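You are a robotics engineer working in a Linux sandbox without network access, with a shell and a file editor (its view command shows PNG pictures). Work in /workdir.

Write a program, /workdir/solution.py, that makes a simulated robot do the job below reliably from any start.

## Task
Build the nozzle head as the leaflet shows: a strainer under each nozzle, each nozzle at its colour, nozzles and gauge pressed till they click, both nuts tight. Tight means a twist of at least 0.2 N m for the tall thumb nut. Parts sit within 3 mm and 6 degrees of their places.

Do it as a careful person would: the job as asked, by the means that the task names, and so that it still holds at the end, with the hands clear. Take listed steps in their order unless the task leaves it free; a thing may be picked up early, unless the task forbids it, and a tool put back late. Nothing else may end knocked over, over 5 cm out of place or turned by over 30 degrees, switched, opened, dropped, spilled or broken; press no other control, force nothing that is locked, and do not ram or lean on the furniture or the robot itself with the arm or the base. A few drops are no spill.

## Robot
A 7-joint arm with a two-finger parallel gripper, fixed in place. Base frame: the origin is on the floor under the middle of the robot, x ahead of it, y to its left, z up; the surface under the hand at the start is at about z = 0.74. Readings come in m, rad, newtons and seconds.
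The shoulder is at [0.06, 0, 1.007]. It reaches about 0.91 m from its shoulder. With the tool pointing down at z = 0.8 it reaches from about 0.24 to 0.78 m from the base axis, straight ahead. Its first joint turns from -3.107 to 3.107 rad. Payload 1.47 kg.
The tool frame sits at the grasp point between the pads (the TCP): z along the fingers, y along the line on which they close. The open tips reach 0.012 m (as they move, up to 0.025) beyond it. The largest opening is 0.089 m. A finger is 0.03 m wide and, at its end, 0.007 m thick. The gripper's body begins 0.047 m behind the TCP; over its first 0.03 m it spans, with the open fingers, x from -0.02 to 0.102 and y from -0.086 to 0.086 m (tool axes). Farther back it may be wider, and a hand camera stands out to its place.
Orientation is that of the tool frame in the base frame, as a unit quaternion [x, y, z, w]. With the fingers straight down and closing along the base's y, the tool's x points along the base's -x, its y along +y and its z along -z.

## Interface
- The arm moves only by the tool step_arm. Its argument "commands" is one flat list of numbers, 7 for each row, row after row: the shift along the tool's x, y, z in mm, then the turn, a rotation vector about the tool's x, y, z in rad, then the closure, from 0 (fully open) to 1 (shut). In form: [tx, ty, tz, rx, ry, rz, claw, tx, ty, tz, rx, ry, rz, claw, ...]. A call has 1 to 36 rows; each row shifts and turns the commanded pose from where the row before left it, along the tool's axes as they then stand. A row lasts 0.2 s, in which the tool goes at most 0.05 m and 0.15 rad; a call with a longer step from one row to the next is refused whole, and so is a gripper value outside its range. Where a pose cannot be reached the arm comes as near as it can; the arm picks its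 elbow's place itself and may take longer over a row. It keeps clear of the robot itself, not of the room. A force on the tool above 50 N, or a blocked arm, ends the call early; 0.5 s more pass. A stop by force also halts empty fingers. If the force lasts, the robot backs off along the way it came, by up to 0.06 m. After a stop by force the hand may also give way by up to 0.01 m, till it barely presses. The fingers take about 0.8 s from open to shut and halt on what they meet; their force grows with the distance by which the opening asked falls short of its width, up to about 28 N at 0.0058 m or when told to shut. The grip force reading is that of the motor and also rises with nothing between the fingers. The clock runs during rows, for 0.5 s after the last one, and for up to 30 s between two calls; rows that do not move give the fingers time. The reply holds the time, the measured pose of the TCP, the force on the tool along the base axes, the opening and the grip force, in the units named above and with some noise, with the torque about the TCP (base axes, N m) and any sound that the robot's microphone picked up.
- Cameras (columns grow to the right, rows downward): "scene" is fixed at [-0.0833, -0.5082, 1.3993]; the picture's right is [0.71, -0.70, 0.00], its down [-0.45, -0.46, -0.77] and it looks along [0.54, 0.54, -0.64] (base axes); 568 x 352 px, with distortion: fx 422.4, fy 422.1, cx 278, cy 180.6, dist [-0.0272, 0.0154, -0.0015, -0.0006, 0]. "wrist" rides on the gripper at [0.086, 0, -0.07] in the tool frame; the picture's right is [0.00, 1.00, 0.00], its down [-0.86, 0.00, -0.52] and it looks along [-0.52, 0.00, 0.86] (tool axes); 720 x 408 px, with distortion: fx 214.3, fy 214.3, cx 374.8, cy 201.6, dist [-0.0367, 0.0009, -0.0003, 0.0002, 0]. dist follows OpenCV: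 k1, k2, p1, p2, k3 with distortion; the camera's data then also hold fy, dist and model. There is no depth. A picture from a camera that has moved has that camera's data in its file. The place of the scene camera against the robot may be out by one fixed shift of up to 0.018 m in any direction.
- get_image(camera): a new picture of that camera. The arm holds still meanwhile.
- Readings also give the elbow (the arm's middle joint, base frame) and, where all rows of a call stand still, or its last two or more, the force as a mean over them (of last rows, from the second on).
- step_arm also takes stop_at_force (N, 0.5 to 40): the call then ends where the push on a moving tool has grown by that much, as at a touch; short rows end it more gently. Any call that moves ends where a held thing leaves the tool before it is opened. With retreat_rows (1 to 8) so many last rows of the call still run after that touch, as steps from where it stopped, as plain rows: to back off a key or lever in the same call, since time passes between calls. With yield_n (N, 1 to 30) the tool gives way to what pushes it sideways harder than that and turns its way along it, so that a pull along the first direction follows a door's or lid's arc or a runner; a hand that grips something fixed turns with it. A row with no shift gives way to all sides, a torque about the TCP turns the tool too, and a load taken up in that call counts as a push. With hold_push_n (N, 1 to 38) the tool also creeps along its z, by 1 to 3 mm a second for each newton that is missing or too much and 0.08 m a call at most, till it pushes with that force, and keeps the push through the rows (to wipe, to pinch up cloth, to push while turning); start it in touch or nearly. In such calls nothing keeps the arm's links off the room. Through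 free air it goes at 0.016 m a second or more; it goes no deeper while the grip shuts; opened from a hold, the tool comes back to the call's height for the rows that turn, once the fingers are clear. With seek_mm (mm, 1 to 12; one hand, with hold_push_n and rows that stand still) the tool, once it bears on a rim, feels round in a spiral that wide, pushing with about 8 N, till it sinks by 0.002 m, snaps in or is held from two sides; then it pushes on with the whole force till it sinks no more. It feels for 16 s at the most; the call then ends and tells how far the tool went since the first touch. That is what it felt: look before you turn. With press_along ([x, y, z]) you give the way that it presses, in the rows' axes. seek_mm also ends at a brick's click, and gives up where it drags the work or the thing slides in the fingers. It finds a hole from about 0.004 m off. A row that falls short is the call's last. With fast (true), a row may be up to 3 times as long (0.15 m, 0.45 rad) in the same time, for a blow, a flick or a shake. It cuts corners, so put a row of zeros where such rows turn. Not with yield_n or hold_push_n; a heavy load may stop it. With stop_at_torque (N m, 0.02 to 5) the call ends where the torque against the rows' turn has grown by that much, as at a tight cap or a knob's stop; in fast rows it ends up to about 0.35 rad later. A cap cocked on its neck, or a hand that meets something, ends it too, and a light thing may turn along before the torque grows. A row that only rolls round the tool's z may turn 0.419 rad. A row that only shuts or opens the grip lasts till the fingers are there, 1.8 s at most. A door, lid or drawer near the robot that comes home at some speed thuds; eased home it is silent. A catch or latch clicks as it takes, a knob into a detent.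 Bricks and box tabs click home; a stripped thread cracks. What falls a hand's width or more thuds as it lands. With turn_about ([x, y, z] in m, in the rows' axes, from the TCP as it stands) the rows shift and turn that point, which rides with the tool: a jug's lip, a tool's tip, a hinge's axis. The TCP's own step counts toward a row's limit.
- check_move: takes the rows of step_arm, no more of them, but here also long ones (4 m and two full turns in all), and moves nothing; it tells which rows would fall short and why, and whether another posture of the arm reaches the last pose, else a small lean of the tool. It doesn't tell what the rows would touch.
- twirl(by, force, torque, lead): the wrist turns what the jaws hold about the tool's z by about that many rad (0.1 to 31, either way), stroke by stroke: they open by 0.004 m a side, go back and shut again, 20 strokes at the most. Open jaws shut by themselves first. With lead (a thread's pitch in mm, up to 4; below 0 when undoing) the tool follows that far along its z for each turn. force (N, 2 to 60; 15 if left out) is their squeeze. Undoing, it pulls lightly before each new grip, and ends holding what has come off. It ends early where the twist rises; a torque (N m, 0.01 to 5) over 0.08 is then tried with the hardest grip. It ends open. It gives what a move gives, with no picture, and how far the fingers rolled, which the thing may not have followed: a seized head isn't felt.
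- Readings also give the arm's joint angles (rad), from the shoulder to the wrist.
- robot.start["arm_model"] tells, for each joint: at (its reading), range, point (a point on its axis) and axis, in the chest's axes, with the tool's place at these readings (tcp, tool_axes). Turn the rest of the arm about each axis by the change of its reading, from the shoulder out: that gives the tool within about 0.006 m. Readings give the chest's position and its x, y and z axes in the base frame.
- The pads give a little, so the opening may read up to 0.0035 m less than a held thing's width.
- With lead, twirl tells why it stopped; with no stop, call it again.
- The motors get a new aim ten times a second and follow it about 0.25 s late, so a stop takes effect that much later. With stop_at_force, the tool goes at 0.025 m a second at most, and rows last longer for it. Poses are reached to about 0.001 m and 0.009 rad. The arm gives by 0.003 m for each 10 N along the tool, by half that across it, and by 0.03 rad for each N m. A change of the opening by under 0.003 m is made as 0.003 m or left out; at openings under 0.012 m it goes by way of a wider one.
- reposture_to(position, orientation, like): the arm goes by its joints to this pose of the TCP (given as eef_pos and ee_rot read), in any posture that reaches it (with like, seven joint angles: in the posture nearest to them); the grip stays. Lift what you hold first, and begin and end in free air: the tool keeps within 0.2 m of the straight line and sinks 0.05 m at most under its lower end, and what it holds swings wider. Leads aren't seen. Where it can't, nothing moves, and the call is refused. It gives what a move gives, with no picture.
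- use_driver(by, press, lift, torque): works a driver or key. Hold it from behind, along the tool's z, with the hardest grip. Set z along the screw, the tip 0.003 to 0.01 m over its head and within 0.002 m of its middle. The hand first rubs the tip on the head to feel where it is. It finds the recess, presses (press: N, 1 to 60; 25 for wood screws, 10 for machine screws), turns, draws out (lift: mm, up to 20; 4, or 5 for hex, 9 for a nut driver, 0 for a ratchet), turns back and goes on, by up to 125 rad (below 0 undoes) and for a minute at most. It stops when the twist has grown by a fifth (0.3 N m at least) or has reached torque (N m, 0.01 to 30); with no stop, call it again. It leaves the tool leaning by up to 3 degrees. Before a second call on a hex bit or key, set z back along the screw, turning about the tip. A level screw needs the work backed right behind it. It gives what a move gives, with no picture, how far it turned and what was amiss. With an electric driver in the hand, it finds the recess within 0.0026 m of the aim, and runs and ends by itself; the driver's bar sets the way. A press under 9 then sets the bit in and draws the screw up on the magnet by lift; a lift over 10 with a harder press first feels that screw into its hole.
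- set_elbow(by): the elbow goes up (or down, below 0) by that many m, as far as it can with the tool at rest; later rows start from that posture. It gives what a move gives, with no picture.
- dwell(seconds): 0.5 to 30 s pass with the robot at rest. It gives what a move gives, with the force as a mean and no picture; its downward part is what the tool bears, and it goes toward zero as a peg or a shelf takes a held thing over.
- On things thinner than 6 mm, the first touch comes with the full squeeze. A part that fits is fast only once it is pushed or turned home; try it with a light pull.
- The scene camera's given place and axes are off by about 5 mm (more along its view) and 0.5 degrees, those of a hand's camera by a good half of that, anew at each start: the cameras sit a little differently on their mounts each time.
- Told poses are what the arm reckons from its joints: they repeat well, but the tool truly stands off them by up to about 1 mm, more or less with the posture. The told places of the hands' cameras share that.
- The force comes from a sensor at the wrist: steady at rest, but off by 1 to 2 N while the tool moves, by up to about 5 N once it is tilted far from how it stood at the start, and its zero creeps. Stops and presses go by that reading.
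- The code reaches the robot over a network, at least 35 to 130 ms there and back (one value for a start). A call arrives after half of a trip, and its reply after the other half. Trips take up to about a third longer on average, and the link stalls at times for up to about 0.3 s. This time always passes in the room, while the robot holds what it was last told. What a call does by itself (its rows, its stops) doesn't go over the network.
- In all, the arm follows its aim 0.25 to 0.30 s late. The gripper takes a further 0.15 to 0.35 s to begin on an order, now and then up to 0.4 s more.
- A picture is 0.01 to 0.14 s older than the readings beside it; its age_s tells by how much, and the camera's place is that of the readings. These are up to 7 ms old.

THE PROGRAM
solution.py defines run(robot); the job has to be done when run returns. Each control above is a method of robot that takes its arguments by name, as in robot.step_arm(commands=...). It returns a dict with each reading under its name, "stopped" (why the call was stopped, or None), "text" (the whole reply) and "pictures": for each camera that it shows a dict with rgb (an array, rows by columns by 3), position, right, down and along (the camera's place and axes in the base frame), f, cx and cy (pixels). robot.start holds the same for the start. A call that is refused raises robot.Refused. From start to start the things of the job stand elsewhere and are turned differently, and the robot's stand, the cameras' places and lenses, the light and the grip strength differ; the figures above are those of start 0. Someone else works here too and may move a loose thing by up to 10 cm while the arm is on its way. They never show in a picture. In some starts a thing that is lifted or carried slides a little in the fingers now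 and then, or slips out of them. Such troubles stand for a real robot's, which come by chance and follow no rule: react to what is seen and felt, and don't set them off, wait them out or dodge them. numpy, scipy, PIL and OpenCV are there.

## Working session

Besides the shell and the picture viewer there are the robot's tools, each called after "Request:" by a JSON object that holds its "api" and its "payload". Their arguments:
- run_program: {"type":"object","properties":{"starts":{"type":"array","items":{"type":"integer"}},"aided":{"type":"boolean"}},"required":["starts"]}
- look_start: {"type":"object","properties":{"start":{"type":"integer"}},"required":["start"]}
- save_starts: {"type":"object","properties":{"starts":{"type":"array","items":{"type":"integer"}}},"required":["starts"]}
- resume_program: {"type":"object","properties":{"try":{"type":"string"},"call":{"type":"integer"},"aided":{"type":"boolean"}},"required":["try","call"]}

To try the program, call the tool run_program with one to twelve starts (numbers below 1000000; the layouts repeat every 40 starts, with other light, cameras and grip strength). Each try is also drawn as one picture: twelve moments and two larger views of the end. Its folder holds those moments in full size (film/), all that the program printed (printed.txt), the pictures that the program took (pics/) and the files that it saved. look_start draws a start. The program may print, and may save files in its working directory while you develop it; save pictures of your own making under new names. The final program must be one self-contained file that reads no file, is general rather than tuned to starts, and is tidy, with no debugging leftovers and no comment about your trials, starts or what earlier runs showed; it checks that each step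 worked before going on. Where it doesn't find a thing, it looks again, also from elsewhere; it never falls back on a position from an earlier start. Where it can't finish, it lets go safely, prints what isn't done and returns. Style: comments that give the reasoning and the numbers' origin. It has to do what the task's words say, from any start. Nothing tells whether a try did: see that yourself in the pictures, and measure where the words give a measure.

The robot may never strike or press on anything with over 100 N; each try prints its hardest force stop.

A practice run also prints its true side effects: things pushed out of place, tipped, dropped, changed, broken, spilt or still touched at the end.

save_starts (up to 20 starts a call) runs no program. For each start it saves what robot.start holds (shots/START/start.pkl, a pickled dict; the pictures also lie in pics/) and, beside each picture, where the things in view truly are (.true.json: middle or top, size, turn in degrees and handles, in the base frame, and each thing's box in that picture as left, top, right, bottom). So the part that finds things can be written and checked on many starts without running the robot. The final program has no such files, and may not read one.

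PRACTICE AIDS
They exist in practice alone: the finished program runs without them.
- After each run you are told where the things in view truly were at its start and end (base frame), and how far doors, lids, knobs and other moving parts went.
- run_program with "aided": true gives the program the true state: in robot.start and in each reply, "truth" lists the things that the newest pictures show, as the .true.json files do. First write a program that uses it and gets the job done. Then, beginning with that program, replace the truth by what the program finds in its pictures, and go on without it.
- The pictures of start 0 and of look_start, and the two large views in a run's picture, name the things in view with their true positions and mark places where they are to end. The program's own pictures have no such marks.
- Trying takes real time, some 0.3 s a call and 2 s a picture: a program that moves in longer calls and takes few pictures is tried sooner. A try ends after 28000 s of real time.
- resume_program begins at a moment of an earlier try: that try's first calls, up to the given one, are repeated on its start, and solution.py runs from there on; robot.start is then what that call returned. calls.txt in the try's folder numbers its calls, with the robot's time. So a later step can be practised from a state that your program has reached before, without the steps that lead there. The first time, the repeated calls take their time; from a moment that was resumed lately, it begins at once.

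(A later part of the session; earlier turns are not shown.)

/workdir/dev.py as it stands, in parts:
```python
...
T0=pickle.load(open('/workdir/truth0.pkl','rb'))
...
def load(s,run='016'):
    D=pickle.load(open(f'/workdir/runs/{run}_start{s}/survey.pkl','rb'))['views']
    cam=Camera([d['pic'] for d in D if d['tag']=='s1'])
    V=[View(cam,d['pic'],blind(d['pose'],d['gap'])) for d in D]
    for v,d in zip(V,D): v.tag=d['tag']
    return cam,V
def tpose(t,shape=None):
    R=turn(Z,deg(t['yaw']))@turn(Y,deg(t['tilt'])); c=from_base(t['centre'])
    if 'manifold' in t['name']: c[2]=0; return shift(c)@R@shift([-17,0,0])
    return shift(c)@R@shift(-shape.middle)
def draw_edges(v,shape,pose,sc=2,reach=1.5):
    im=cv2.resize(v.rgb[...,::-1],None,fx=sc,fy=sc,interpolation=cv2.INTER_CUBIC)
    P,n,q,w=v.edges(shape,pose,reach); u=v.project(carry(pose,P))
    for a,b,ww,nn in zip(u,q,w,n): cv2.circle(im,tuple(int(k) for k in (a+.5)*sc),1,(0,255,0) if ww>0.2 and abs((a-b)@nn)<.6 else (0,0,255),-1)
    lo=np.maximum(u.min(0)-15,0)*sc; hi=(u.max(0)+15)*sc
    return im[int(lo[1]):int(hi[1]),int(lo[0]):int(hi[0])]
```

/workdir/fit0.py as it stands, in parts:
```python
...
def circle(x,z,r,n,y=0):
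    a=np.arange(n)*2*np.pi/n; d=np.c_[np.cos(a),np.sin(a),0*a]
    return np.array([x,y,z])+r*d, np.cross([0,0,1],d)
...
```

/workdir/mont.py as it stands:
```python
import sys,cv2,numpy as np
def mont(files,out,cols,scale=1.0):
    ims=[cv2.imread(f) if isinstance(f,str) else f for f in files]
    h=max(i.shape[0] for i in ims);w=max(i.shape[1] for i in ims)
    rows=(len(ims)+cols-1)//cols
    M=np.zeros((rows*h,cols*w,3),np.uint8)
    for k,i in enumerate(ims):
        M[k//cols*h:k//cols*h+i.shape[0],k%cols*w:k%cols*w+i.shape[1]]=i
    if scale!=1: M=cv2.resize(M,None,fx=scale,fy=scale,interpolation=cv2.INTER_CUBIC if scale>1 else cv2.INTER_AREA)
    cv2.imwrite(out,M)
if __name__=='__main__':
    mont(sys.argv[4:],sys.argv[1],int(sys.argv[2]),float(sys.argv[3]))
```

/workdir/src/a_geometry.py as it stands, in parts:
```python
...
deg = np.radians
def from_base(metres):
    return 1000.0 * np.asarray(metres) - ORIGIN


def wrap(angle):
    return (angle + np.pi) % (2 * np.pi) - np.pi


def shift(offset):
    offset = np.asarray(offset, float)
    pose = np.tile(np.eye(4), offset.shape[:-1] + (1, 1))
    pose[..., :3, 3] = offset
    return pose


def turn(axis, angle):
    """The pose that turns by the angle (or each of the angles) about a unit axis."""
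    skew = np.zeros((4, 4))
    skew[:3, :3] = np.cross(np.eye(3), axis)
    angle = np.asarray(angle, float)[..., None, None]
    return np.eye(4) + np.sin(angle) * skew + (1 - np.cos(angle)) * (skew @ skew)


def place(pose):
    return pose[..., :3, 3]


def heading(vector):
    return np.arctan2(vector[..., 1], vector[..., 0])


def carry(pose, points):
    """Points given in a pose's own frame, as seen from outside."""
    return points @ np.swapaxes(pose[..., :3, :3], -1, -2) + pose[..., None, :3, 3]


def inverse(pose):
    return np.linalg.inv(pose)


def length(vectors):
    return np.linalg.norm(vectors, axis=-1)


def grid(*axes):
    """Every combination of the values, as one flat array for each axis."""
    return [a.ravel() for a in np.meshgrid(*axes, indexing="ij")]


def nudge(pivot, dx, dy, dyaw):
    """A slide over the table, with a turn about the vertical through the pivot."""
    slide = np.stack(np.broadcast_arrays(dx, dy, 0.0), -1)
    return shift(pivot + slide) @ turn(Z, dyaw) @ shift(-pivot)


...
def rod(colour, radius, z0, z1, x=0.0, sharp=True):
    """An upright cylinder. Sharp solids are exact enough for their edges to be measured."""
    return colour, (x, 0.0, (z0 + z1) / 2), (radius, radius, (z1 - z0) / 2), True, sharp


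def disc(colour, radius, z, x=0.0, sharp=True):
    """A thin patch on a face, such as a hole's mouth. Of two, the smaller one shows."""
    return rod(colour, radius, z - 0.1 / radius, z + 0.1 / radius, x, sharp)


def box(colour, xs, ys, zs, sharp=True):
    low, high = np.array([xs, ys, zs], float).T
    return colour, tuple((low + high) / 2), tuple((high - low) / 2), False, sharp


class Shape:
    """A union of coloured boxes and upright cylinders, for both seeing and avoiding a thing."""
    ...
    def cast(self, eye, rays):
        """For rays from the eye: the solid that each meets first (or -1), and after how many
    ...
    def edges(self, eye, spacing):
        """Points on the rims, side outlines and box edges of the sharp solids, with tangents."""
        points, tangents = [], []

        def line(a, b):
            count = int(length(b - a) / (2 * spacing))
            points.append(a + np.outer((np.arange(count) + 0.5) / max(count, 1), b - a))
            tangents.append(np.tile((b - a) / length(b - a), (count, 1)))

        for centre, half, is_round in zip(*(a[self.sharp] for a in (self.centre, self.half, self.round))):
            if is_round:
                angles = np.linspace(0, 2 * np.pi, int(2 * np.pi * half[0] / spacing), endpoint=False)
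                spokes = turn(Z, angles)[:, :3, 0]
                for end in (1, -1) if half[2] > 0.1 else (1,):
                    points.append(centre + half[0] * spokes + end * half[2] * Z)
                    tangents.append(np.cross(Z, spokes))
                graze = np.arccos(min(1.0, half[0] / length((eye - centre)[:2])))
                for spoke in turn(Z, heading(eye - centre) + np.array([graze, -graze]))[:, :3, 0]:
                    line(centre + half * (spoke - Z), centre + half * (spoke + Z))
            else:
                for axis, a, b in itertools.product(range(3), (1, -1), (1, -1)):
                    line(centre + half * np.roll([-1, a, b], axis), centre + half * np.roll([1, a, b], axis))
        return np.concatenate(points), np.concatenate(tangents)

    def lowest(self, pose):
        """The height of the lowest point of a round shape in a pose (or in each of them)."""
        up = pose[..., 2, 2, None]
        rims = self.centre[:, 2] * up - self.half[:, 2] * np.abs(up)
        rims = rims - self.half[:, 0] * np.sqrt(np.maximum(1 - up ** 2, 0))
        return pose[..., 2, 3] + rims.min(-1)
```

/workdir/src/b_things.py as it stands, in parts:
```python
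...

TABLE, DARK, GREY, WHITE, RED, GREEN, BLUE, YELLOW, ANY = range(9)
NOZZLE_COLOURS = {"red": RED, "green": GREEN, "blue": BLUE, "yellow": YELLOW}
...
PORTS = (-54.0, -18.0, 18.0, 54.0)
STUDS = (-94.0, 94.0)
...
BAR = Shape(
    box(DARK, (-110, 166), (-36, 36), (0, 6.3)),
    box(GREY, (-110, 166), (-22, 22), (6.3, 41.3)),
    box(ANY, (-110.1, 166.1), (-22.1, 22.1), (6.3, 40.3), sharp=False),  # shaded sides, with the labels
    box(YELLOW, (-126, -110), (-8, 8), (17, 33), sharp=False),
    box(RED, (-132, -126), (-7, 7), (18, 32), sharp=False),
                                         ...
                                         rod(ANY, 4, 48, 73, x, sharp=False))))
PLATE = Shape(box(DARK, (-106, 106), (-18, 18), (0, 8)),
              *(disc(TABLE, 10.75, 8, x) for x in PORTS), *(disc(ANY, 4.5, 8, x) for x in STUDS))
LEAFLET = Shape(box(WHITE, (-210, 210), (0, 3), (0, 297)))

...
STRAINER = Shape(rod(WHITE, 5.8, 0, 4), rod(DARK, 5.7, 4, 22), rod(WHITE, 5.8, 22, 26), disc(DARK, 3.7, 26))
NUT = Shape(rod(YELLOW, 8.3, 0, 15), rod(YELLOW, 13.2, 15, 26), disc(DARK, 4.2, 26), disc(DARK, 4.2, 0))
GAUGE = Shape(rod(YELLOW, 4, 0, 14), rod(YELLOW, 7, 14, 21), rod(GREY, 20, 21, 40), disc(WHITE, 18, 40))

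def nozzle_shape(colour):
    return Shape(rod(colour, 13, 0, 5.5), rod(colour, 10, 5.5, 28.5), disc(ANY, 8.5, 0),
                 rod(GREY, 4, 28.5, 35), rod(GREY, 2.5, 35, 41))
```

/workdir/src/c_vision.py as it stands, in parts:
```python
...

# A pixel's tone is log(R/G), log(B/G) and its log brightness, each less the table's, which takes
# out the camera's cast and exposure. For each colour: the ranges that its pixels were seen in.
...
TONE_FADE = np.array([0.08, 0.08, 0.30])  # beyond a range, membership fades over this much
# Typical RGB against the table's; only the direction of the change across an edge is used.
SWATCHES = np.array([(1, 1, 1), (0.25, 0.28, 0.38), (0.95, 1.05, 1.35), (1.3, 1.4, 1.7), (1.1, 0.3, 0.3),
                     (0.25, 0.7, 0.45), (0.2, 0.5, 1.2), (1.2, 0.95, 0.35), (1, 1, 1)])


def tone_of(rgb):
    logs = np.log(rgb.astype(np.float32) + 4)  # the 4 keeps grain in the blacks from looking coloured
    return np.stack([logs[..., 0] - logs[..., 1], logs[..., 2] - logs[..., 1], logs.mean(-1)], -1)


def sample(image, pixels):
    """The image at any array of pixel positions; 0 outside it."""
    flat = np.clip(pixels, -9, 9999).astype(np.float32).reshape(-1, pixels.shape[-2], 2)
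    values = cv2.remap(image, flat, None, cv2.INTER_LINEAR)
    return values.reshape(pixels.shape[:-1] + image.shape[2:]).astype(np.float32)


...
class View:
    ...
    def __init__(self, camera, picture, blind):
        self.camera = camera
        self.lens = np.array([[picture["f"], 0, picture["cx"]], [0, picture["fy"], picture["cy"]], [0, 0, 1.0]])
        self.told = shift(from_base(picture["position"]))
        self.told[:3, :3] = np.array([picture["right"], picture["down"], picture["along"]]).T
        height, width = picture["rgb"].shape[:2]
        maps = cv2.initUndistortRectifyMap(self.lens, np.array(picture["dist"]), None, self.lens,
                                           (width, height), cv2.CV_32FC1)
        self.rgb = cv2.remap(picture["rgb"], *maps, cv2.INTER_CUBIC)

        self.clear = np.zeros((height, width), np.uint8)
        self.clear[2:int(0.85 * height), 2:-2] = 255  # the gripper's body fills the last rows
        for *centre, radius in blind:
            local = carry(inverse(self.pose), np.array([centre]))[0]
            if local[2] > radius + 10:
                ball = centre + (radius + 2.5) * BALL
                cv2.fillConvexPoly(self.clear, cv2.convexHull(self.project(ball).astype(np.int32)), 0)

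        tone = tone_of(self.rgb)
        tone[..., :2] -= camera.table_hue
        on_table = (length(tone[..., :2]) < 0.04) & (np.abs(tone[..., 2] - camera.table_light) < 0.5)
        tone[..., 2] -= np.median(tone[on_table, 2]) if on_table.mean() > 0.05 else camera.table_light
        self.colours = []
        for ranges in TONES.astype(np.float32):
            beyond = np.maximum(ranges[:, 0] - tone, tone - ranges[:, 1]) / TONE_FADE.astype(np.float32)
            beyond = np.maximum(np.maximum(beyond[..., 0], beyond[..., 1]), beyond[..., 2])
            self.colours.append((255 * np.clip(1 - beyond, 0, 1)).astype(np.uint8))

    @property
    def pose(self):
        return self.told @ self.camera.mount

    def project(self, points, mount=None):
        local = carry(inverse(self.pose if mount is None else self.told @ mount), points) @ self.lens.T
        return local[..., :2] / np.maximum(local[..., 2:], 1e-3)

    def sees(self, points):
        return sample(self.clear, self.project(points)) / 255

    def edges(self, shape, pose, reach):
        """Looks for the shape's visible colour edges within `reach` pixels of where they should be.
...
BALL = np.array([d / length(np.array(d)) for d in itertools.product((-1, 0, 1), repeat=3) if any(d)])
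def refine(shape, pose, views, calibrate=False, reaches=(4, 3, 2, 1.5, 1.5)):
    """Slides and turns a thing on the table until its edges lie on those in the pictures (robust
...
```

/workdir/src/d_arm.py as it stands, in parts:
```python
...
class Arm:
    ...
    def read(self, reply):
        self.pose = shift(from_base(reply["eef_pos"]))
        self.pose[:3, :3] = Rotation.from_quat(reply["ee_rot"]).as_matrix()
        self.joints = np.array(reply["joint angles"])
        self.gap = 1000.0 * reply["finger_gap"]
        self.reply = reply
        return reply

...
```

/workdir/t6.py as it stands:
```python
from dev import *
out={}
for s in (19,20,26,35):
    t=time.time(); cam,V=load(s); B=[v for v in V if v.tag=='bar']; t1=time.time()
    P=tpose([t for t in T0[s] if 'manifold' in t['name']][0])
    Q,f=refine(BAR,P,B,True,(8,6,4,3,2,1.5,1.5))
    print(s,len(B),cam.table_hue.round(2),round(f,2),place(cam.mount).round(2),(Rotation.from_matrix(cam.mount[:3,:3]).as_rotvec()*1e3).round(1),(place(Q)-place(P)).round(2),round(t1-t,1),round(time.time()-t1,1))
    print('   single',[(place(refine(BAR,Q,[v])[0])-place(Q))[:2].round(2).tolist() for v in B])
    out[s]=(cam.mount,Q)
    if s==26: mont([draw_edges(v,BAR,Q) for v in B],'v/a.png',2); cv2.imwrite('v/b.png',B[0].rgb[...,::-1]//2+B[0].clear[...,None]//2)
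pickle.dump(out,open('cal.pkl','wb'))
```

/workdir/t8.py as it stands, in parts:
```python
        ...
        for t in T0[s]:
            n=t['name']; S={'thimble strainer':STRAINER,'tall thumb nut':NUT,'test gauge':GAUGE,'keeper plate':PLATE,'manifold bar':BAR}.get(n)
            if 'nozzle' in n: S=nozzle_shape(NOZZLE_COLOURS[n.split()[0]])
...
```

View /workdir/v/a.png

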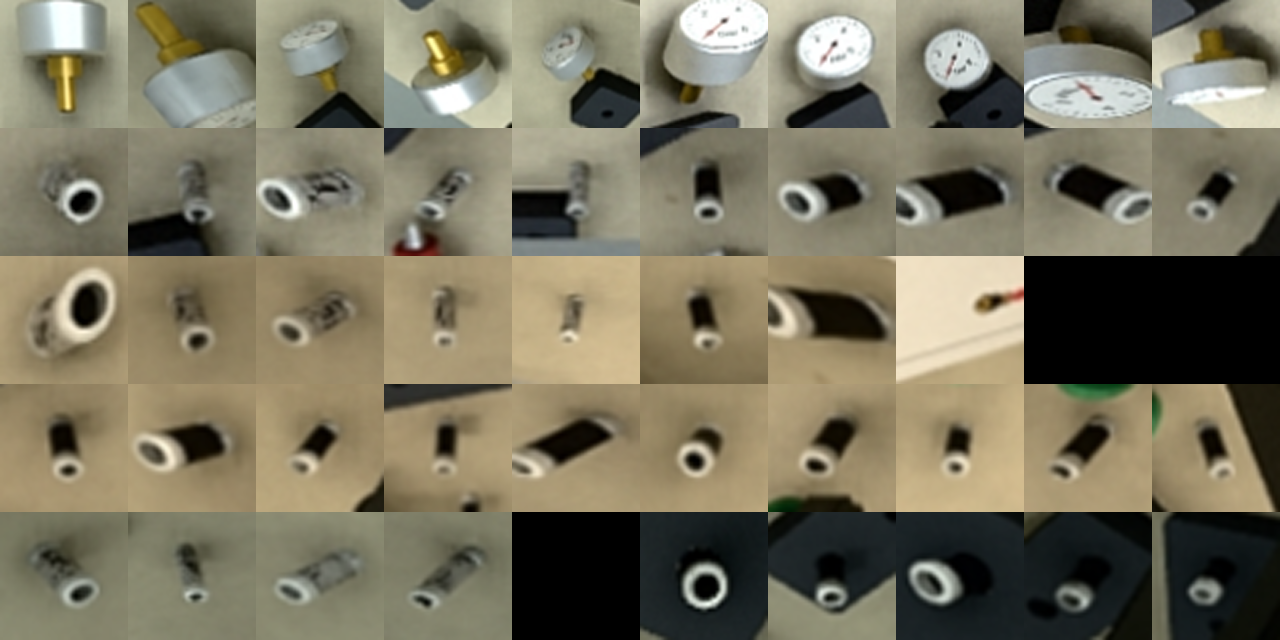

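```bash
cd /workdir && python3 - <<'E'
s=open('src/c_vision.py').read()
a=s.index("# A pixel's tone is"); b=s.index("# Typical RGB")
s=s[:a]+s[b:]
a=s.index("def sample")
s=s[:a]+'''def ramp(values, zero, one):
    return np.clip((values - zero) / (one - zero), 0, 1)


def colours_of(red, blue, light):
    """How much each pixel is of each colour, from 0 to 1. The three parts of the tone come less
    the table's, which takes out the camera's cast and exposure. The ramps span the gaps between
    the tones that the parts show, lit and shaded. Brass pales where it is brightly lit."""
    lit = ramp(light, -2.4, -1.9)
    white = ramp(light + 2 * blue, 0.05, 0.35) * ramp(blue, -0.02, 0.05) * ramp(np.abs(red), 0.3, 0.2)
    return {TABLE: (ramp(np.abs(red - 0.01), 0.10, 0.05) * ramp(np.abs(blue + 0.04), 0.14, 0.09)
                    * ramp(np.abs(light + 0.2), 0.7, 0.45)),
            DARK: ramp(light, -0.25, -0.85),
            WHITE: white,
            RED: ramp(red, 0.4, 0.7) * ramp(blue, -1.4, -1.0) * lit,
            GREEN: ramp(red, -0.25, -0.45) * ramp(blue, 0.25, 0.1) * lit,
            BLUE: ramp(blue, 0.33, 0.5) * ramp(red, -0.1, -0.25) * lit,
            YELLOW: (ramp(0.5 * light - blue, 0.17, 0.33) * ramp(blue, -0.04, -0.12)
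                     * ramp(np.abs(red - 0.15), 0.35, 0.25))}


'''+s[a:]
s=s.replace('''def tone_of(rgb):
''','''def tone_of(rgb):
    """For each pixel: log(R/G), log(B/G) and its log brightness."""
''')
a=s.index("        self.colours = []"); b=s.index("    @property")
s=s[:a]+'''        self.colours = {colour: (255 * share).astype(np.uint8)
                        for colour, share in colours_of(*cv2.split(tone)).items()}

'''+s[b:]
s+='''
def template(shape, eye):
    """How a round part stands out, seen from the eye: points in its frame and, for each colour,
    weights that are positive on its solids of that colour and negative just around them."""
    sight = shape.middle - eye
    across = np.cross(sight, Z + 1e-4 * X)
    axes = np.array([across, np.cross(across, sight)])
    axes /= length(axes)[:, None]
    corners = np.array(list(itertools.product(*zip(shape.low, shape.high)))) - shape.middle
    half = np.abs(corners @ axes.T).max(0) + 3
    spacing = np.sqrt(half.prod() * 4 / 1100)
    u, v = (np.arange(-h, h, spacing) for h in half)
    points = shape.middle + np.stack(grid(u, v), 1) @ axes
    solid = shape.cast(eye, points - eye)[0].reshape(len(u), len(v))
    colour = np.append(shape.colour, TABLE)[solid]
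    weights, total = {}, 0.0
    for index in np.unique(solid[(solid >= 0) & (colour != ANY)]):
        inside = solid == index
        near = cv2.dilate(inside.astype(np.uint8), np.ones((5, 5), np.uint8)) > 0
        around = near & (colour != shape.colour[index]) & (colour != ANY)
        # By the root of the area, so that a tip or a hole still has a say beside a large body.
        say = np.sqrt(inside.sum())
        contrast = say * (inside / inside.sum() - around / max(around.sum(), 1))
        weights[shape.colour[index]] = weights.get(shape.colour[index], 0) + contrast.ravel()
        total += say
    return points, {colour: w / total for colour, w in weights.items()}


def likeness(shape, pose, views, moves=np.eye(4)[None]):
    """How well the pictures show the part in its pose, after each of some small moves; 1 at best.
    Of three or more views the worst is left out, as something may stand in its way."""
    scores = []
    for view in views:
        points, weights = template(shape, place(inverse(pose) @ view.pose))
        pixels = view.project(carry(moves @ pose, points))
        scores.append(sum(sample(view.colours[colour], pixels) @ w for colour, w in weights.items()) / 255)
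    return np.sort(scores, 0)[len(views) > 2:].mean(0)


def align(shape, pose, views, steps, turning):
    """Climbs to the best likeness by sliding the part, and turning it if it lies."""
    score = 0.0
    for step in steps:
        spread = step * np.array([-1, 0, 1])
        moves = nudge(carry(pose, shape.middle[None])[0],
                      *grid(spread, spread, spread / shape.radius if turning else [0]))
        scores = likeness(shape, pose, views, moves)
        score, pose = scores.max(), moves[scores.argmax()] @ pose
    return score, pose


def best_views(views, point, size, count):
    """The nearest views that show the whole of a thing of that size."""
    whole = [view for view in views if view.sees(point + size * BALL).min() > 0.99]
    return sorted(whole, key=lambda view: length(place(view.pose) - point))[:count]


def recognise(part, spot, views):
    """The best account of the pictures near a spot, over all the ways in which the part can rest."""
    tries = []
    for rest in part.rests:
        lying = abs(rest[2, 2]) < 0.99
        for yaw in deg(np.arange(0, 360, 30)) if lying else [0.0]:
            pose = shift(np.r_[spot[:2], 0]) @ turn(Z, yaw) @ rest
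            tries.append((*align(part.shape, pose, views, (4, 2), lying), lying))
    tries.sort(key=lambda attempt: -attempt[0])
    finals = [align(part.shape, pose, views, (2, 2, 1, 1, 0.5, 0.5, 0.25), lying)
              for _, pose, lying in tries[:3]]
    return max(finals, key=lambda final: final[0])


class Chart:
    """Pictures laid over each other on level planes. What truly lies in a plane falls on the same
    cell in all of them; the rest is smeared."""
    CELL = 2.5
    LOW, HIGH = np.array([-300.0, -750.0]), np.array([950.0, 950.0])
    SIZE = tuple(((HIGH - LOW) / CELL).astype(int))

    def __init__(self, views):
        self.views, self.layers, self.weights = views, {}, {}

    @classmethod
    def spots(cls, rows, columns):
        return np.stack([cls.LOW[0] + cls.CELL * columns, cls.LOW[1] + cls.CELL * rows, 0.0 * rows], -1)

    @classmethod
    def warp(cls, view, image, z):
        plane = np.array([[cls.CELL, 0, cls.LOW[0]], [0, cls.CELL, cls.LOW[1]], [0, 0, z], [0, 0, 1]])
        to_pixel = view.lens @ inverse(view.pose)[:3] @ plane
        warped = cv2.warpPerspective(image, to_pixel, cls.SIZE, flags=cv2.INTER_LINEAR | cv2.WARP_INVERSE_MAP)
        return warped.astype(np.float32) / 255

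    @classmethod
    def nearness(cls, view):
        """How much a view has to say about each cell: most under the camera, nothing behind it."""
        x, y = (cls.LOW[k] + cls.CELL * np.arange(cls.SIZE[k], dtype=np.float32) - view.pose[k, 3] for k in (0, 1))
        x, y, height = x[None].astype(np.float32), y[:, None].astype(np.float32), float(view.pose[2, 3])
        a, b, c = view.pose[:3, 2].tolist()
        return (a * x + b * y > c * height) * (200 ** 2 / (x * x + y * y + height ** 2)) ** 2

    def layer(self, colour, z):
        if (colour, z) not in self.layers:
            total, weight = 0.0, 1e-4
            for view in self.views:
                say = self.warp(view, view.clear, z) * self.nearness(view)
                total, weight = total + say * self.warp(view, view.colours[colour], z), weight + say
            self.layers[colour, z] = total / weight
        return self.layers[colour, z]

    def peaks(self, marks, count, apart, yaws=(0.0,)):
        """The best places for a thing given by marks: (colour, weight, height, points in plan)."""
        best, best_yaw = np.full(self.SIZE[::-1], -9, np.float32), np.zeros(self.SIZE[::-1])
        pad = int(max(length(points).max() for *_, points in marks) / self.CELL) + 2
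        padded = [np.pad(cv2.blur(self.layer(colour, z), (2 + pad // 20,) * 2), pad) * (weight / len(points))
                  for colour, weight, z, points in marks]
        for yaw in yaws:
            score = np.zeros_like(best)
            for layer, (*_, points) in zip(padded, marks):
                for i, j in pad + np.round(points @ turn(Z, yaw)[:2, :2].T / self.CELL).astype(int):
                    score += layer[j:j + self.SIZE[1], i:i + self.SIZE[0]]
            best_yaw[score > best] = yaw
            best = np.maximum(best, score)
        found = []
        for _ in range(count):
            row, column = np.unravel_index(best.argmax(), best.shape)
            found.append((best[row, column], shift(self.spots(row, column)) @ turn(Z, best_yaw[row, column])))
            cv2.circle(best, (int(column), int(row)), int(apart / self.CELL), -9, -1)
        return found

'''
open('src/c_vision.py','w').write(s)

s=open('src/b_things.py').read()
s=s.replace("rod(GREY, 20, 21, 40), disc(WHITE, 18, 40))","rod(WHITE, 20, 21, 40), disc(WHITE, 18, 40))").replace("rod(GREY, 4, 28.5, 35), rod(GREY, 2.5, 35, 41))","rod(WHITE, 4, 28.5, 35), rod(WHITE, 2.5, 35, 41))")
s=s.replace("LEAFLET = Shape(box(WHITE, (-210, 210), (0, 3), (0, 297)))","LEAFLET = Shape(box(WHITE, (-210, 210), (0, 3), (0, 297)))  # A3, on its lower edge\nLEAFLET_LEAN = turn(X, deg(-27))")
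s+='''
def dots(xs, ys):
    return np.stack(grid(xs, ys), 1).astype(float)


def ring(radius):
    return radius * turn(Z, deg(np.arange(0, 360, 45)))[:, :2, 0]


def blob(colour, z, radius, weight=1.0):
    """Marks for a patch of colour of about that radius, with none of it around."""
    return [(colour, weight, z, ring(0.6 * radius)), (colour, -weight, z, ring(1.5 * radius + 5))]


# Marks tell Chart.peaks how a thing looks from above: colour, weight, height and points in plan.
# The bar's hold with or without the plate on it.
BAR_MARKS = [(TABLE, -1, 20, dots(np.linspace(-100, 156, 8), [-20, 20])),
             (TABLE, 1, 0, dots(np.linspace(-100, 156, 6), [-48, 48])),
             (WHITE, 0.5, 40, dots([120, 130, 160], [-15, 15])),
             (YELLOW, 1, 52, dots([140, 152], [-6, 6])), (YELLOW, 0.5, 20, dots([-121, -116], [0]))]
PLATE_MARKS = [(DARK, 1, 14, dots(np.linspace(-100, 100, 11), [-12, 12])),
               (DARK, -0.7, 14, dots(np.linspace(-100, 100, 6), [-25, 25])),
               (DARK, -0.3, 14, dots([-115, 115], [-10, 10]))]
LEAFLET_MARKS = [(TABLE, -1, 20, dots(np.linspace(-200, 200, 11), [14])),
                 (WHITE, 0.5, 52, dots(np.linspace(-200, 200, 11), [27])),
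                 (TABLE, 1, 0, dots(np.linspace(-200, 200, 11), [-10])),
                 (TABLE, 0.7, 0, dots([-222, 222], [-5, 10, 25]))]


def resting(shape, tilt, height=0.0):
    """A round part tilted by so many degrees, on a surface that high, its middle over the origin."""
    pose = turn(Y, deg(tilt)) @ shift(-shape.middle)
    return shift((height - shape.lowest(pose)) * Z) @ pose


@dataclass(eq=False)
class Part:
    name: str
    shape: Shape
    marks: list          # one set for each way in which it can show on a chart
    rests: list          # the poses in which it comes to rest
    pose: np.ndarray = None


def loose_parts():
    # A strainer stands on the table or 8 mm up in its block; the gauge's block holds it as high.
    # The tilts are those at which two rims touch the table.
    strainer = dict(shape=STRAINER, rests=[resting(STRAINER, 0), resting(STRAINER, 0, 8), resting(STRAINER, 90)],
                    marks=[blob(WHITE, 26, 5.8) + blob(TABLE, 14, 5, -0.5), blob(WHITE, 34, 5.8), blob(TABLE, 6, 7, -1)])
    nut = dict(shape=NUT, rests=[resting(NUT, tilt) for tilt in (0, 73, 90, 180)], marks=[blob(YELLOW, 20, 13)])
    parts = [Part("strainer", **strainer) for _ in PORTS]
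    for name, colour in NOZZLE_COLOURS.items():
        shape = nozzle_shape(colour)
        parts.append(Part(name + " nozzle", shape, [blob(colour, 14, 11)], [resting(shape, 0), resting(shape, 97)]))
    parts += [Part("nut", **nut) for _ in STUDS]
    parts.append(Part("gauge", GAUGE, [blob(WHITE, 40, 18), blob(WHITE, 26, 14)],
                      [resting(GAUGE, 0, 8)] + [resting(GAUGE, tilt) for tilt in (0, 56, 90, 180)]))
    return parts

'''
open('src/b_things.py','w').write(s)
E
cat > t10.py <<'E'
from dev import *
C=pickle.load(open('cal.pkl','rb')); ims=[]
for s in C:
    cam,V=load(s); t=time.time(); ch=Chart([v for v in V if v.tag=='s1']); T={x['name']:x for x in T0[s]}
    sc=ch.peaks(BAR_MARKS,2,60,deg(np.arange(0,360,4))); P=sc[0][1]; Q=C[s][1]
    print(s,'bar',[round(float(a),2) for a,_ in sc],(place(P)-place(Q)).round(1),np.degrees(wrap(heading(P[:3,0])-heading(Q[:3,0]))).round(1),round(time.time()-t,1))
    sc=ch.peaks(LEAFLET_MARKS,2,100,deg(np.arange(-135,0,3))); P=sc[0][1]@LEAFLET_LEAN
    L=T['leaflet']; Lp=shift(from_base(L['centre']))@turn(Z,deg(L['yaw']))
    print('  leaflet',[round(float(a),2) for a,_ in sc],place(inverse(Lp)@P).round(1),np.degrees(heading(P[:3,0])).round(1),L['yaw'],round(time.time()-t,1))
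    cam.mount=C[s][0]; P,f=refine(LEAFLET,P,V,reaches=(8,6,4,3,2)); print('   refined',place(inverse(Lp)@P).round(1),np.degrees(heading(P[:3,0])).round(1),round(f,2))
    if s in(20,26): ims+=[draw_edges(v,LEAFLET,P,1) for v in V if len(v.edges(LEAFLET,P,2)[0])>100][:3]
    ch=Chart(V); sc=ch.peaks(PLATE_MARKS,3,60,deg(np.arange(0,180,4))); tp=tpose(T['keeper plate'],PLATE)
    for a,P in sc:
      vs=best_views(V,place(P),60,3)
      if vs:
        r=[refine(PLATE,shift(z*Z)@P,vs,reaches=(6,4,3,2,1.5)) for z in (0,12)]
        print('  plate',round(float(a),2),[(round(f,2),(place(p)-place(tp)).round(1).tolist()) for p,f in r],round(time.time()-t,1))
mont(ims,'v/a.png',3,.8)
E
python3 t10.py
```

```text
19 bar [1.71, 1.21] [-0.1  2.7  0. ] -1.6 1.4
  leaflet [2.15, 2.12] [-560.7 -133.1 -133. ] -3.0 -92.0 1.9
   refined [-551.4 -128.3 -133. ] -0.7 0.01
  plate 0.68 [(np.float64(0.36), [6.0, 3.3, -12.0]), (np.float64(0.31), [-1.1, -1.4, 0.0])] 3.0
20 bar [1.81, 1.3] [-0.1  2.3  0. ] -0.1 1.4
  leaflet [2.0, 1.92] [   2.2 -107.8 -133. ] -48.0 -46.0 1.9
   refined [  -0.6  -93.9 -133. ] -46.3 0.63
  plate 0.61 [(np.float64(0.32), [3.2, 4.0, -12.0]), (np.float64(0.15), [2.1, 2.2, 0.0])] 3.3
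  plate 0.55 [(np.float64(0.21), [-395.9, 424.2, -12.0]), (np.float64(0.2), [-401.6, 418.2, 0.0])] 3.4
26 bar [1.76, 1.27] [-3.6  0.5  0. ] 0.0 1.1
  leaflet [2.13, 2.05] [-561.4 -270.8 -133. ] -3.0 -92.0 1.5
   refined [-572.2 -280.7 -133. ] -13.1 0.04
  plate 0.62 [(np.float64(0.36), [0.0, 2.2, -12.0]), (np.float64(0.46), [0.2, 0.7, 0.0])] 2.3
  plate 0.55 [(np.float64(0.11), [27.5, 558.4, -12.0]), (np.float64(0.12), [23.2, 566.4, 0.0])] 2.5
35 bar [2.15, 1.25] [ 3.1 -0.4  0. ] 2.1 1.4
  leaflet [2.12, 2.11] [-551.9  -83.8 -133. ] -3.0 -92.0 1.9
   refined [-547.6  -74.3 -133. ] -3.4 0.03
  plate 0.59 [(np.float64(0.26), [3.8, 0.9, -12.0]), (np.float64(0.44), [1.0, 0.1, 0.0])] 3.0
```

View /workdir/v/a.png

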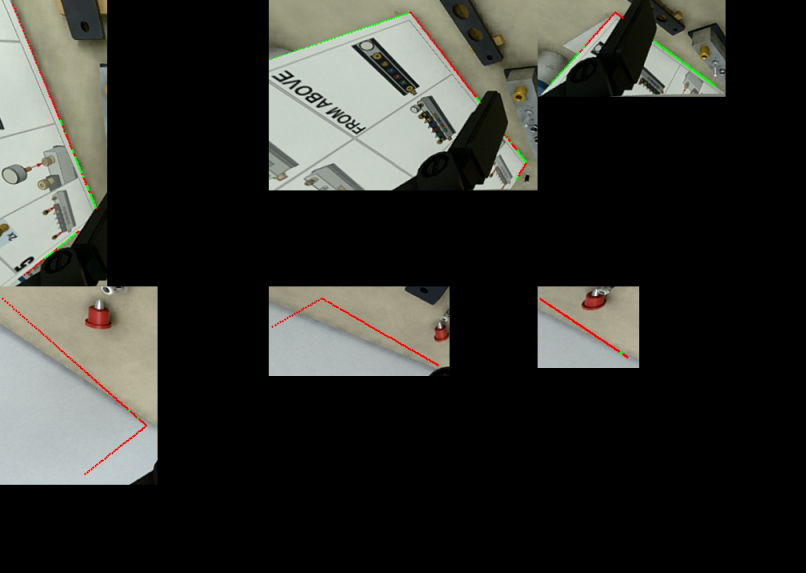

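```bash
cd /workdir && python3 - <<'E'
s=open('src/b_things.py').read()
a=s.index("LEAFLET_MARKS"); b=s.index("def resting")
s=s[:a]+'''LEAFLET_MARKS = [(TABLE, -1, 14, dots(np.linspace(-200, 200, 11), [7])),
                 (WHITE, 0.5, 52, dots(np.linspace(-200, 200, 11), [27])),
                 (TABLE, 1, 0, dots(np.linspace(-200, 200, 11), [-7])),
                 (TABLE, 1.5, 0, dots([-220, 220], [20, 40, 60]))]


'''+s[b:]
s=s.replace("*(disc(TABLE, 10.75, 8, x) for x in PORTS), *(disc(ANY, 4.5, 8, x) for x in STUDS))","*(disc(ANY, 10.75, 8, x) for x in PORTS), *(disc(ANY, 4.5, 8, x) for x in STUDS))")
open('src/b_things.py','w').write(s)
s=open('src/c_vision.py').read()
s=s.replace("(2 + pad // 20,) * 2","(3, 3)")
open('src/c_vision.py','w').write(s)
s=open('t10.py').read()
s=s.replace("    if s in(20,26): ims+=","    if 0: ims+=").replace("        print('  plate'","        if a==sc[0][0]: ims+=[draw_edges(v,PLATE,r[1][0],2) for v in vs[:2]]\n        print('  plate'").replace("mont(ims,'v/a.png',3,.8)","mont(ims,'v/a.png',4,.7)").replace('round(f,2),(place','round(float(f),2),(place')
open('t10.py','w').write(s)
E
python3 t10.py | grep -v bar
```

```text
  leaflet [2.21, 2.13] [ 210.8  -18.7 -133. ] -6.0 -92.0 1.5
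   refined [ 210.4  -16.8 -133. ] -2.3 0.17
  plate 0.7 [(0.72, [6.3, 4.3, -12.0]), (0.64, [-1.1, -1.5, 0.0])] 2.3
  plate 0.53 [(0.3, [-36.0, 538.8, -12.0]), (0.16, [-39.1, 545.5, 0.0])] 2.5
  leaflet [2.45, 2.32] [-670.8 -243.3 -133. ] -135.0 -46.0 2.1
   refined [-687.2 -247.5 -133. ] -135.0 0.03
  plate 0.64 [(0.44, [3.3, 8.5, -12.0]), (0.61, [0.3, -0.9, 0.0])] 3.3
  plate 0.56 [(0.42, [-387.0, 415.4, -12.0]), (0.33, [-401.7, 418.3, 0.0])] 3.4
  leaflet [2.13, 2.11] [  23.  -100.3 -133. ] -93.0 -92.0 2.1
   refined [  20.8  -93.8 -133. ] -92.6 0.51
  plate 0.64 [(0.32, [3.6, 6.3, -12.0]), (0.85, [0.2, 0.7, 0.0])] 3.3
  plate 0.56 [(0.21, [27.5, 558.5, -12.0]), (0.21, [23.2, 566.3, 0.0])] 3.6
  leaflet [2.23, 2.17] [  -6.1  -97.3 -133. ] -93.0 -92.0 2.1
   refined [   1.   -93.1 -133. ] -91.8 0.56
  plate 0.61 [(0.46, [8.5, 1.5, -12.0]), (0.87, [1.0, 0.1, 0.0])] 3.4
  plate 0.56 [(0.26, [20.8, 617.2, -12.0]), (0.14, [15.1, 617.5, 0.0])] 3.6
```

View /workdir/v/a.png

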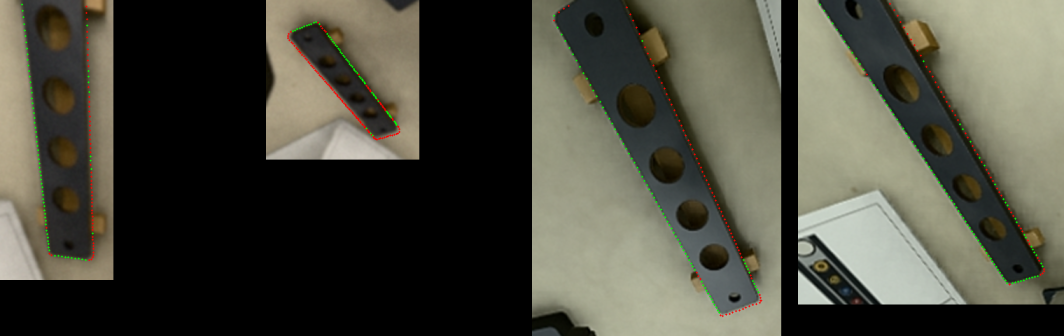

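```bash
cd /workdir && python3 - <<'E'
s=open('src/b_things.py').read()
s=s.replace("YELLOW, ANY = range(9)","YELLOW, SHADE, ANY = range(10)")
s=s.replace('''    box(GREY, (-110, 166), (-22, 22), (6.3, 41.3)),
    box(ANY, (-110.1, 166.1), (-22.1, 22.1), (6.3, 40.3), sharp=False),  # shaded sides, with the labels''','''    box(SHADE, (-110, 166), (-22, 22), (6.3, 41.4), sharp=False), box(GREY, (-110, 166), (-22, 22), (41.4, 41.5)),''')
s=s.replace("41.3","41.5")
a=s.index("PLATE = Shape"); b=s.index("LEAFLET =")
s=s[:a]+'''PLATE = Shape(box(SHADE, (-106, 106), (-18, 18), (0, 7.9), sharp=False), box(DARK, (-106, 106), (-18, 18), (7.9, 8)),
              *(disc(SHADE, 10.75, 8, x) for x in PORTS), *(disc(ANY, 4.5, 8, x) for x in STUDS))
'''+s[b:]
open('src/b_things.py','w').write(s)
s=open('src/c_vision.py').read()
s=s.replace("(1.2, 0.95, 0.35), (1, 1, 1)])","(1.2, 0.95, 0.35), (0.15, 0.1, 0.03), (1, 1, 1)])")
open('src/c_vision.py','w').write(s)
s=open('src/a_geometry.py').read()
s=s.replace('''                for axis, a, b in itertools.product(range(3), (1, -1), (1, -1)):
                    line(''','''                for axis, a, b in itertools.product(range(3), (1, -1), (1, -1)):
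                    if np.roll([1, a, b], axis)[2] < 0 and half[2] < 0.1:
                        continue
                    line(''')
open('src/a_geometry.py','w').write(s)
E
python3 t10.py | grep plate; python3 t6.py; cat > t11.py <<'E'
from dev import *
ims=[]
for s in (19,20):
    cam,V=load(s); ch=Chart([v for v in V if v.tag=='s1'])
    ims.append((np.dstack([ch.layer(WHITE,52),ch.layer(TABLE,0),ch.layer(DARK,14)])*255).astype(np.uint8)[::-1])
mont(ims,'v/a.png',2)
E
python3 t11.py
```

```text
  plate 0.7 [(0.34, [7.3, 7.6, -12.0]), (0.39, [-1.1, -1.4, 0.0])] 3.2
  plate 0.53 [(0.04, [-41.6, 538.8, -12.0]), (0.05, [-40.7, 547.3, 0.0])] 3.5
  plate 0.64 [(0.17, [3.4, 8.5, -12.0]), (0.69, [0.0, -0.6, 0.0])] 3.4
  plate 0.56 [(0.21, [-394.4, 422.7, -12.0]), (0.2, [-404.1, 420.8, 0.0])] 3.4
  plate 0.64 [(0.35, [4.7, 12.3, -12.0]), (0.83, [-0.3, -0.1, 0.0])] 3.3
  plate 0.56 [(0.12, [27.5, 558.5, -12.0]), (0.11, [23.2, 559.8, 0.0])] 3.6
  plate 0.61 [(0.23, [6.2, 5.2, -12.0]), (0.69, [1.2, 0.3, 0.0])] 3.2
  plate 0.56 [(0.15, [20.7, 617.2, -12.0]), (0.09, [15.1, 614.4, 0.0])] 3.4
19 4 [ 0.08 -0.18] 0.73 [1.19 3.24 0.93] [ 8.8 -0.7 -1.3] [-0.27  0.01  0.  ] 1.5 0.7
   single [[-0.11, -0.04], [-0.02, 0.01], [-0.09, -0.02], [-0.05, 0.39]]
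20 4 [-0.   -0.18] 0.91 [-1.41  4.41 -0.4 ] [-0.7  2.7  3.1] [-0.91 -0.9   0.  ] 1.6 0.8
   single [[-0.1, -0.01], [0.1, 0.16], [0.19, -0.41], [0.03, 0.07]]
26 4 [ 0.02 -0.14] 0.87 [ 0.58 -0.12 -5.41] [2.  1.5 0.1] [0.55 0.95 0.  ] 1.3 0.7
   single [[-0.18, -0.12], [0.05, 0.04], [0.14, 0.08], [-0.02, -0.0]]
35 4 [ 0.1  -0.25] 0.89 [-0.14 -1.03  4.3 ] [ 0.1 -1.2 -0.9] [0.43 0.56 0.  ] 1.1 0.7
   single [[0.05, 0.04], [0.17, -0.07], [-0.26, 0.04], [-0.03, 0.01]]
```

View /workdir/v/a.png

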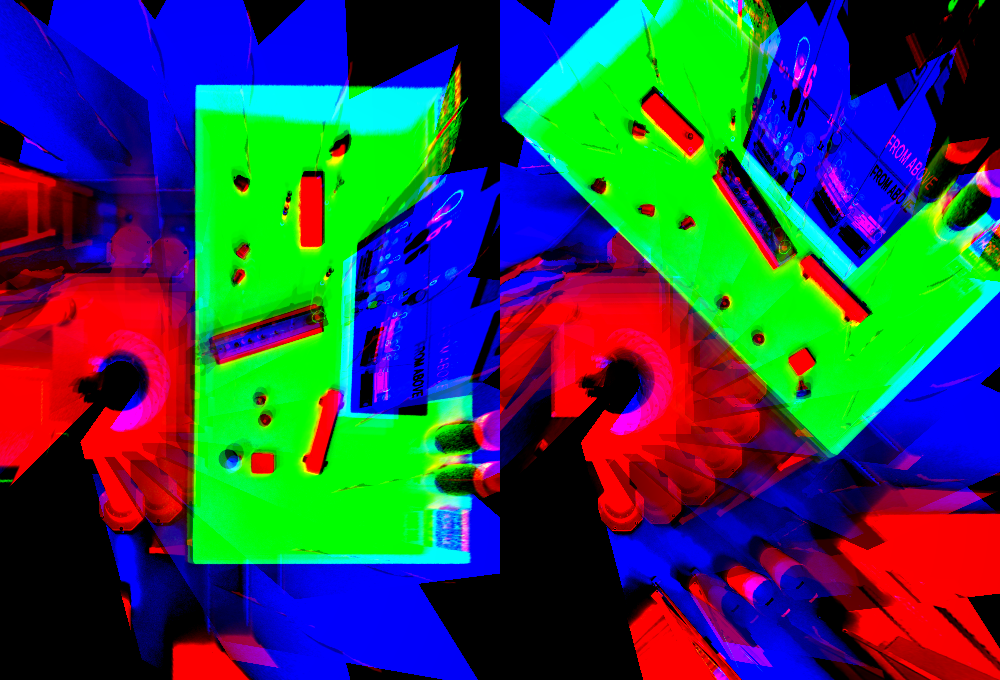

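```bash
cd /workdir && python3 - <<'E'
s=open('src/b_things.py').read()
a=s.index("LEAFLET_MARKS"); b=s.index("def resting")
s=s[:a]+'''LEAFLET_MARKS = [(TABLE, -1.5, 0, dots(np.linspace(-204, 204, 9), [5, 30, 70])),
                 (TABLE, 1, 0, dots(np.linspace(-204, 204, 9), [-6])),
                 (TABLE, 1, 0, dots([-218, 218], [5, 15, 25]))]


'''+s[b:]
open('src/b_things.py','w').write(s)
E
cat > t12.py <<'E'
from dev import *
C=pickle.load(open('cal.pkl','rb')); ims=[]
for s in C:
    cam,V=load(s); t=time.time(); ch=Chart([v for v in V if v.tag=='s1']); T={x['name']:x for x in T0[s]}
    sc=ch.peaks(LEAFLET_MARKS,2,100,deg(np.arange(-150,15,3))); P=sc[0][1]@LEAFLET_LEAN
    L=T['leaflet']; Lp=shift(from_base(L['centre']))@turn(Z,deg(L['yaw']))
    print(s,'leaflet',[round(float(a),2) for a,_ in sc],place(inverse(Lp)@P).round(1),np.degrees(heading(P[:3,0])).round(1),L['yaw'])
    cam.mount,Q=C[s]; Q,f=refine(BAR,Q,[v for v in V if v.sees(place(Q)[None])[0]>0 and length(place(v.pose)-place(Q))<400],True); C[s]=cam.mount,Q
    print('  cal',round(f,2),place(cam.mount).round(2),(Rotation.from_matrix(cam.mount[:3,:3]).as_rotvec()*1e3).round(1),[(place(refine(BAR,Q,[v])[0])-place(Q))[:2].round(1).tolist() for v in V if v.tag=='bar'])
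    ch=Chart(V); seen=set()
    for part in loose_parts():
        if part.name in seen: continue
        seen.add(part.name); t=time.time(); res=[]
        tr=[x for x in T0[s] if part.name in x['name'] and 'block' not in x['name']]
        for marks in part.marks:
            for a,P in ch.peaks(marks,len(tr)+3,12):
                vs=best_views(V,place(P)+15*Z,part.shape.radius,3)
                if not vs: continue
                sc,p=recognise(part,place(P),vs); c=carry(p,part.shape.middle[None])[0]
                d=[length(from_base(x['centre'])-c) for x in tr]; k=int(np.argmin(d)); x=tr[k]
                ang=np.degrees(np.arccos(np.clip(p[:3,2]@tpose(x,part.shape)[:3,2],-1,1)))
                res.append((sc,a,k,d[k],ang,part.marks.index(marks) if 0 else [m is marks for m in part.marks].index(True)))
        res.sort(reverse=True)
        print(f'  {part.name:14}',' '.join(f'[{sc:.2f} m{m}:{a:.2f} #{k} {d:.1f}mm {ang:.0f}°]' if d<10 else f'({sc:.2f})' for sc,a,k,d,ang,m in res[:9 if len(tr)>2 else 4]),round(time.time()-t,1))
pickle.dump(C,open('cal.pkl','wb'))
E
python3 t12.py
```

```text
19 leaflet [1.58, 1.41] [   6.1 -103.3 -133. ] -87.0 -92.0
  cal 0.73 [1.9  1.88 0.95] [ 1.6 -4.8 -1.3] [[-0.0, 0.0], [-0.0, 0.3], [-0.2, -0.0], [0.2, 0.4]]
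  strainer       [0.49 m0:0.64 #3 0.6mm 0°] [0.49 m2:0.64 #3 0.6mm 0°] [0.46 m0:0.69 #2 0.4mm 0°] [0.46 m2:0.68 #2 0.4mm 0°] [0.46 m0:0.67 #1 0.6mm 0°] [0.46 m2:0.65 #1 0.6mm 0°] (0.21) (0.20) (0.18) 7.3
  red nozzle     [0.69 m0:0.48 #0 0.6mm 1°] [0.68 m0:0.73 #0 0.8mm 3°] (0.58) (0.58) 2.9
  green nozzle   [0.77 m0:0.89 #0 0.4mm 2°] (0.56) (0.56) 2.5
  blue nozzle    [0.68 m0:0.91 #0 1.0mm 1°] [0.68 m0:0.70 #0 1.0mm 1°] (0.27) (0.20) 2.5
  yellow nozzle  [0.69 m0:0.94 #0 0.5mm 1°] [0.69 m0:0.73 #0 0.5mm 1°] (0.46) (0.40) 3.3
  nut            [0.75 m0:0.86 #1 1.3mm 0°] [0.62 m0:0.77 #0 0.3mm 0°] (0.61) (0.61) 3.9
  gauge          [0.68 m0:0.89 #0 1.4mm 0°] [0.68 m0:0.85 #0 1.4mm 0°] [0.68 m0:0.82 #0 1.4mm 0°] (0.32) 2.7
20 leaflet [1.69, 1.5] [   0.3  -99.  -133. ] -45.0 -46.0
  cal 0.89 [-2.    3.83 -0.38] [-3.6  5.6  4.4] [[-0.2, 0.0], [0.1, 0.1], [0.2, -0.4], [0.0, 0.1]]
  strainer       [0.49 m2:0.74 #2 1.3mm 0°] (0.24) (0.21) (0.19) (0.18) (0.18) (0.17) (0.15) (0.14) 7.3
  red nozzle     [0.74 m0:0.83 #0 1.6mm 2°] [0.74 m0:0.62 #0 1.8mm 2°] [0.74 m0:0.50 #0 1.8mm 2°] (0.43) 3.6
  green nozzle   [0.76 m0:0.80 #0 0.4mm 1°] (0.56) 1.7
  blue nozzle    [0.74 m0:0.86 #0 1.0mm 1°] 1.0
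  yellow nozzle  [0.69 m0:0.91 #0 0.3mm 1°] (0.52) (0.45) (0.44) 3.3
  nut            [0.81 m0:0.89 #1 0.6mm 0°] [0.80 m0:0.89 #0 0.5mm 0°] [0.80 m0:0.74 #0 0.5mm 0°] (0.62) 5.0
  gauge          (0.40) 1.2
26 leaflet [1.55, 1.4] [  -7.1  -98.8 -133. ] -90.0 -92.0
  cal 0.86 [ 0.89 -0.56 -5.14] [ 0.1 -0.2 -0.4] [[-0.1, -0.0], [0.1, 0.1], [0.2, 0.1], [-0.0, -0.0]]
  strainer       [0.60 m0:0.69 #1 1.8mm 0°] [0.60 m2:0.68 #1 1.8mm 0°] [0.60 m0:0.68 #2 1.9mm 0°] [0.60 m2:0.62 #2 1.9mm 0°] [0.53 m2:0.73 #3 2.5mm 0°] (0.28) (0.27) (0.25) (0.23) 7.5
  red nozzle     [0.73 m0:0.92 #0 1.0mm 1°] [0.73 m0:0.48 #0 1.0mm 1°] (0.55) (0.55) 2.3
  green nozzle   [0.73 m0:0.87 #0 1.3mm 1°] [0.65 m0:0.46 #0 2.0mm 6°] (0.43) (0.42) 2.3
  blue nozzle    [0.70 m0:0.83 #0 0.9mm 1°] [0.70 m0:0.62 #0 0.9mm 1°] (0.48) (0.30) 1.9
  yellow nozzle  [0.69 m0:0.90 #0 1.3mm 1°] [0.69 m0:0.67 #0 1.3mm 1°] (0.46) (0.44) 2.7
  nut            [0.85 m0:0.86 #1 0.6mm 0°] [0.85 m0:0.75 #1 0.6mm 0°] [0.85 m0:0.90 #0 1.5mm 0°] [0.85 m0:0.71 #0 1.5mm 0°] 4.3
  gauge          [0.70 m1:0.77 #0 9.4mm 30°] [0.69 m1:0.67 #0 8.5mm 107°] (0.34) 2.2
35 leaflet [1.54, 1.43] [  -3.6  -97.2 -133. ] -90.0 -92.0
  cal 0.87 [-0.84 -1.56  4.38] [-2.6  2.6 -4.2] [[0.2, 0.1], [0.1, -0.0], [-0.2, 0.1], [0.0, -0.0]]
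  strainer       [0.52 m0:0.74 #3 0.8mm 0°] [0.52 m2:0.67 #3 0.8mm 0°] [0.50 m2:0.72 #2 0.8mm 0°] (0.37) (0.27) (0.25) (0.20) (0.20) (0.19) 5.3
  red nozzle     [0.70 m0:0.86 #0 0.3mm 1°] [0.70 m0:0.57 #0 0.3mm 1°] (0.49) 1.6
  green nozzle   [0.74 m0:0.88 #0 1.0mm 2°] (0.56) 1.1
  blue nozzle    [0.70 m0:0.89 #0 0.1mm 2°] (0.19) 0.9
  yellow nozzle  [0.72 m0:0.88 #0 0.6mm 1°] (0.51) (0.40) (0.38) 2.1
  nut            [0.86 m0:0.88 #0 0.9mm 0°] [0.72 m0:0.81 #1 0.3mm 0°] (0.55) (0.55) 4.3
  gauge          [0.62 m0:0.83 #0 8.6mm 0°] [0.62 m0:0.80 #0 8.6mm 0°] 2.2
```

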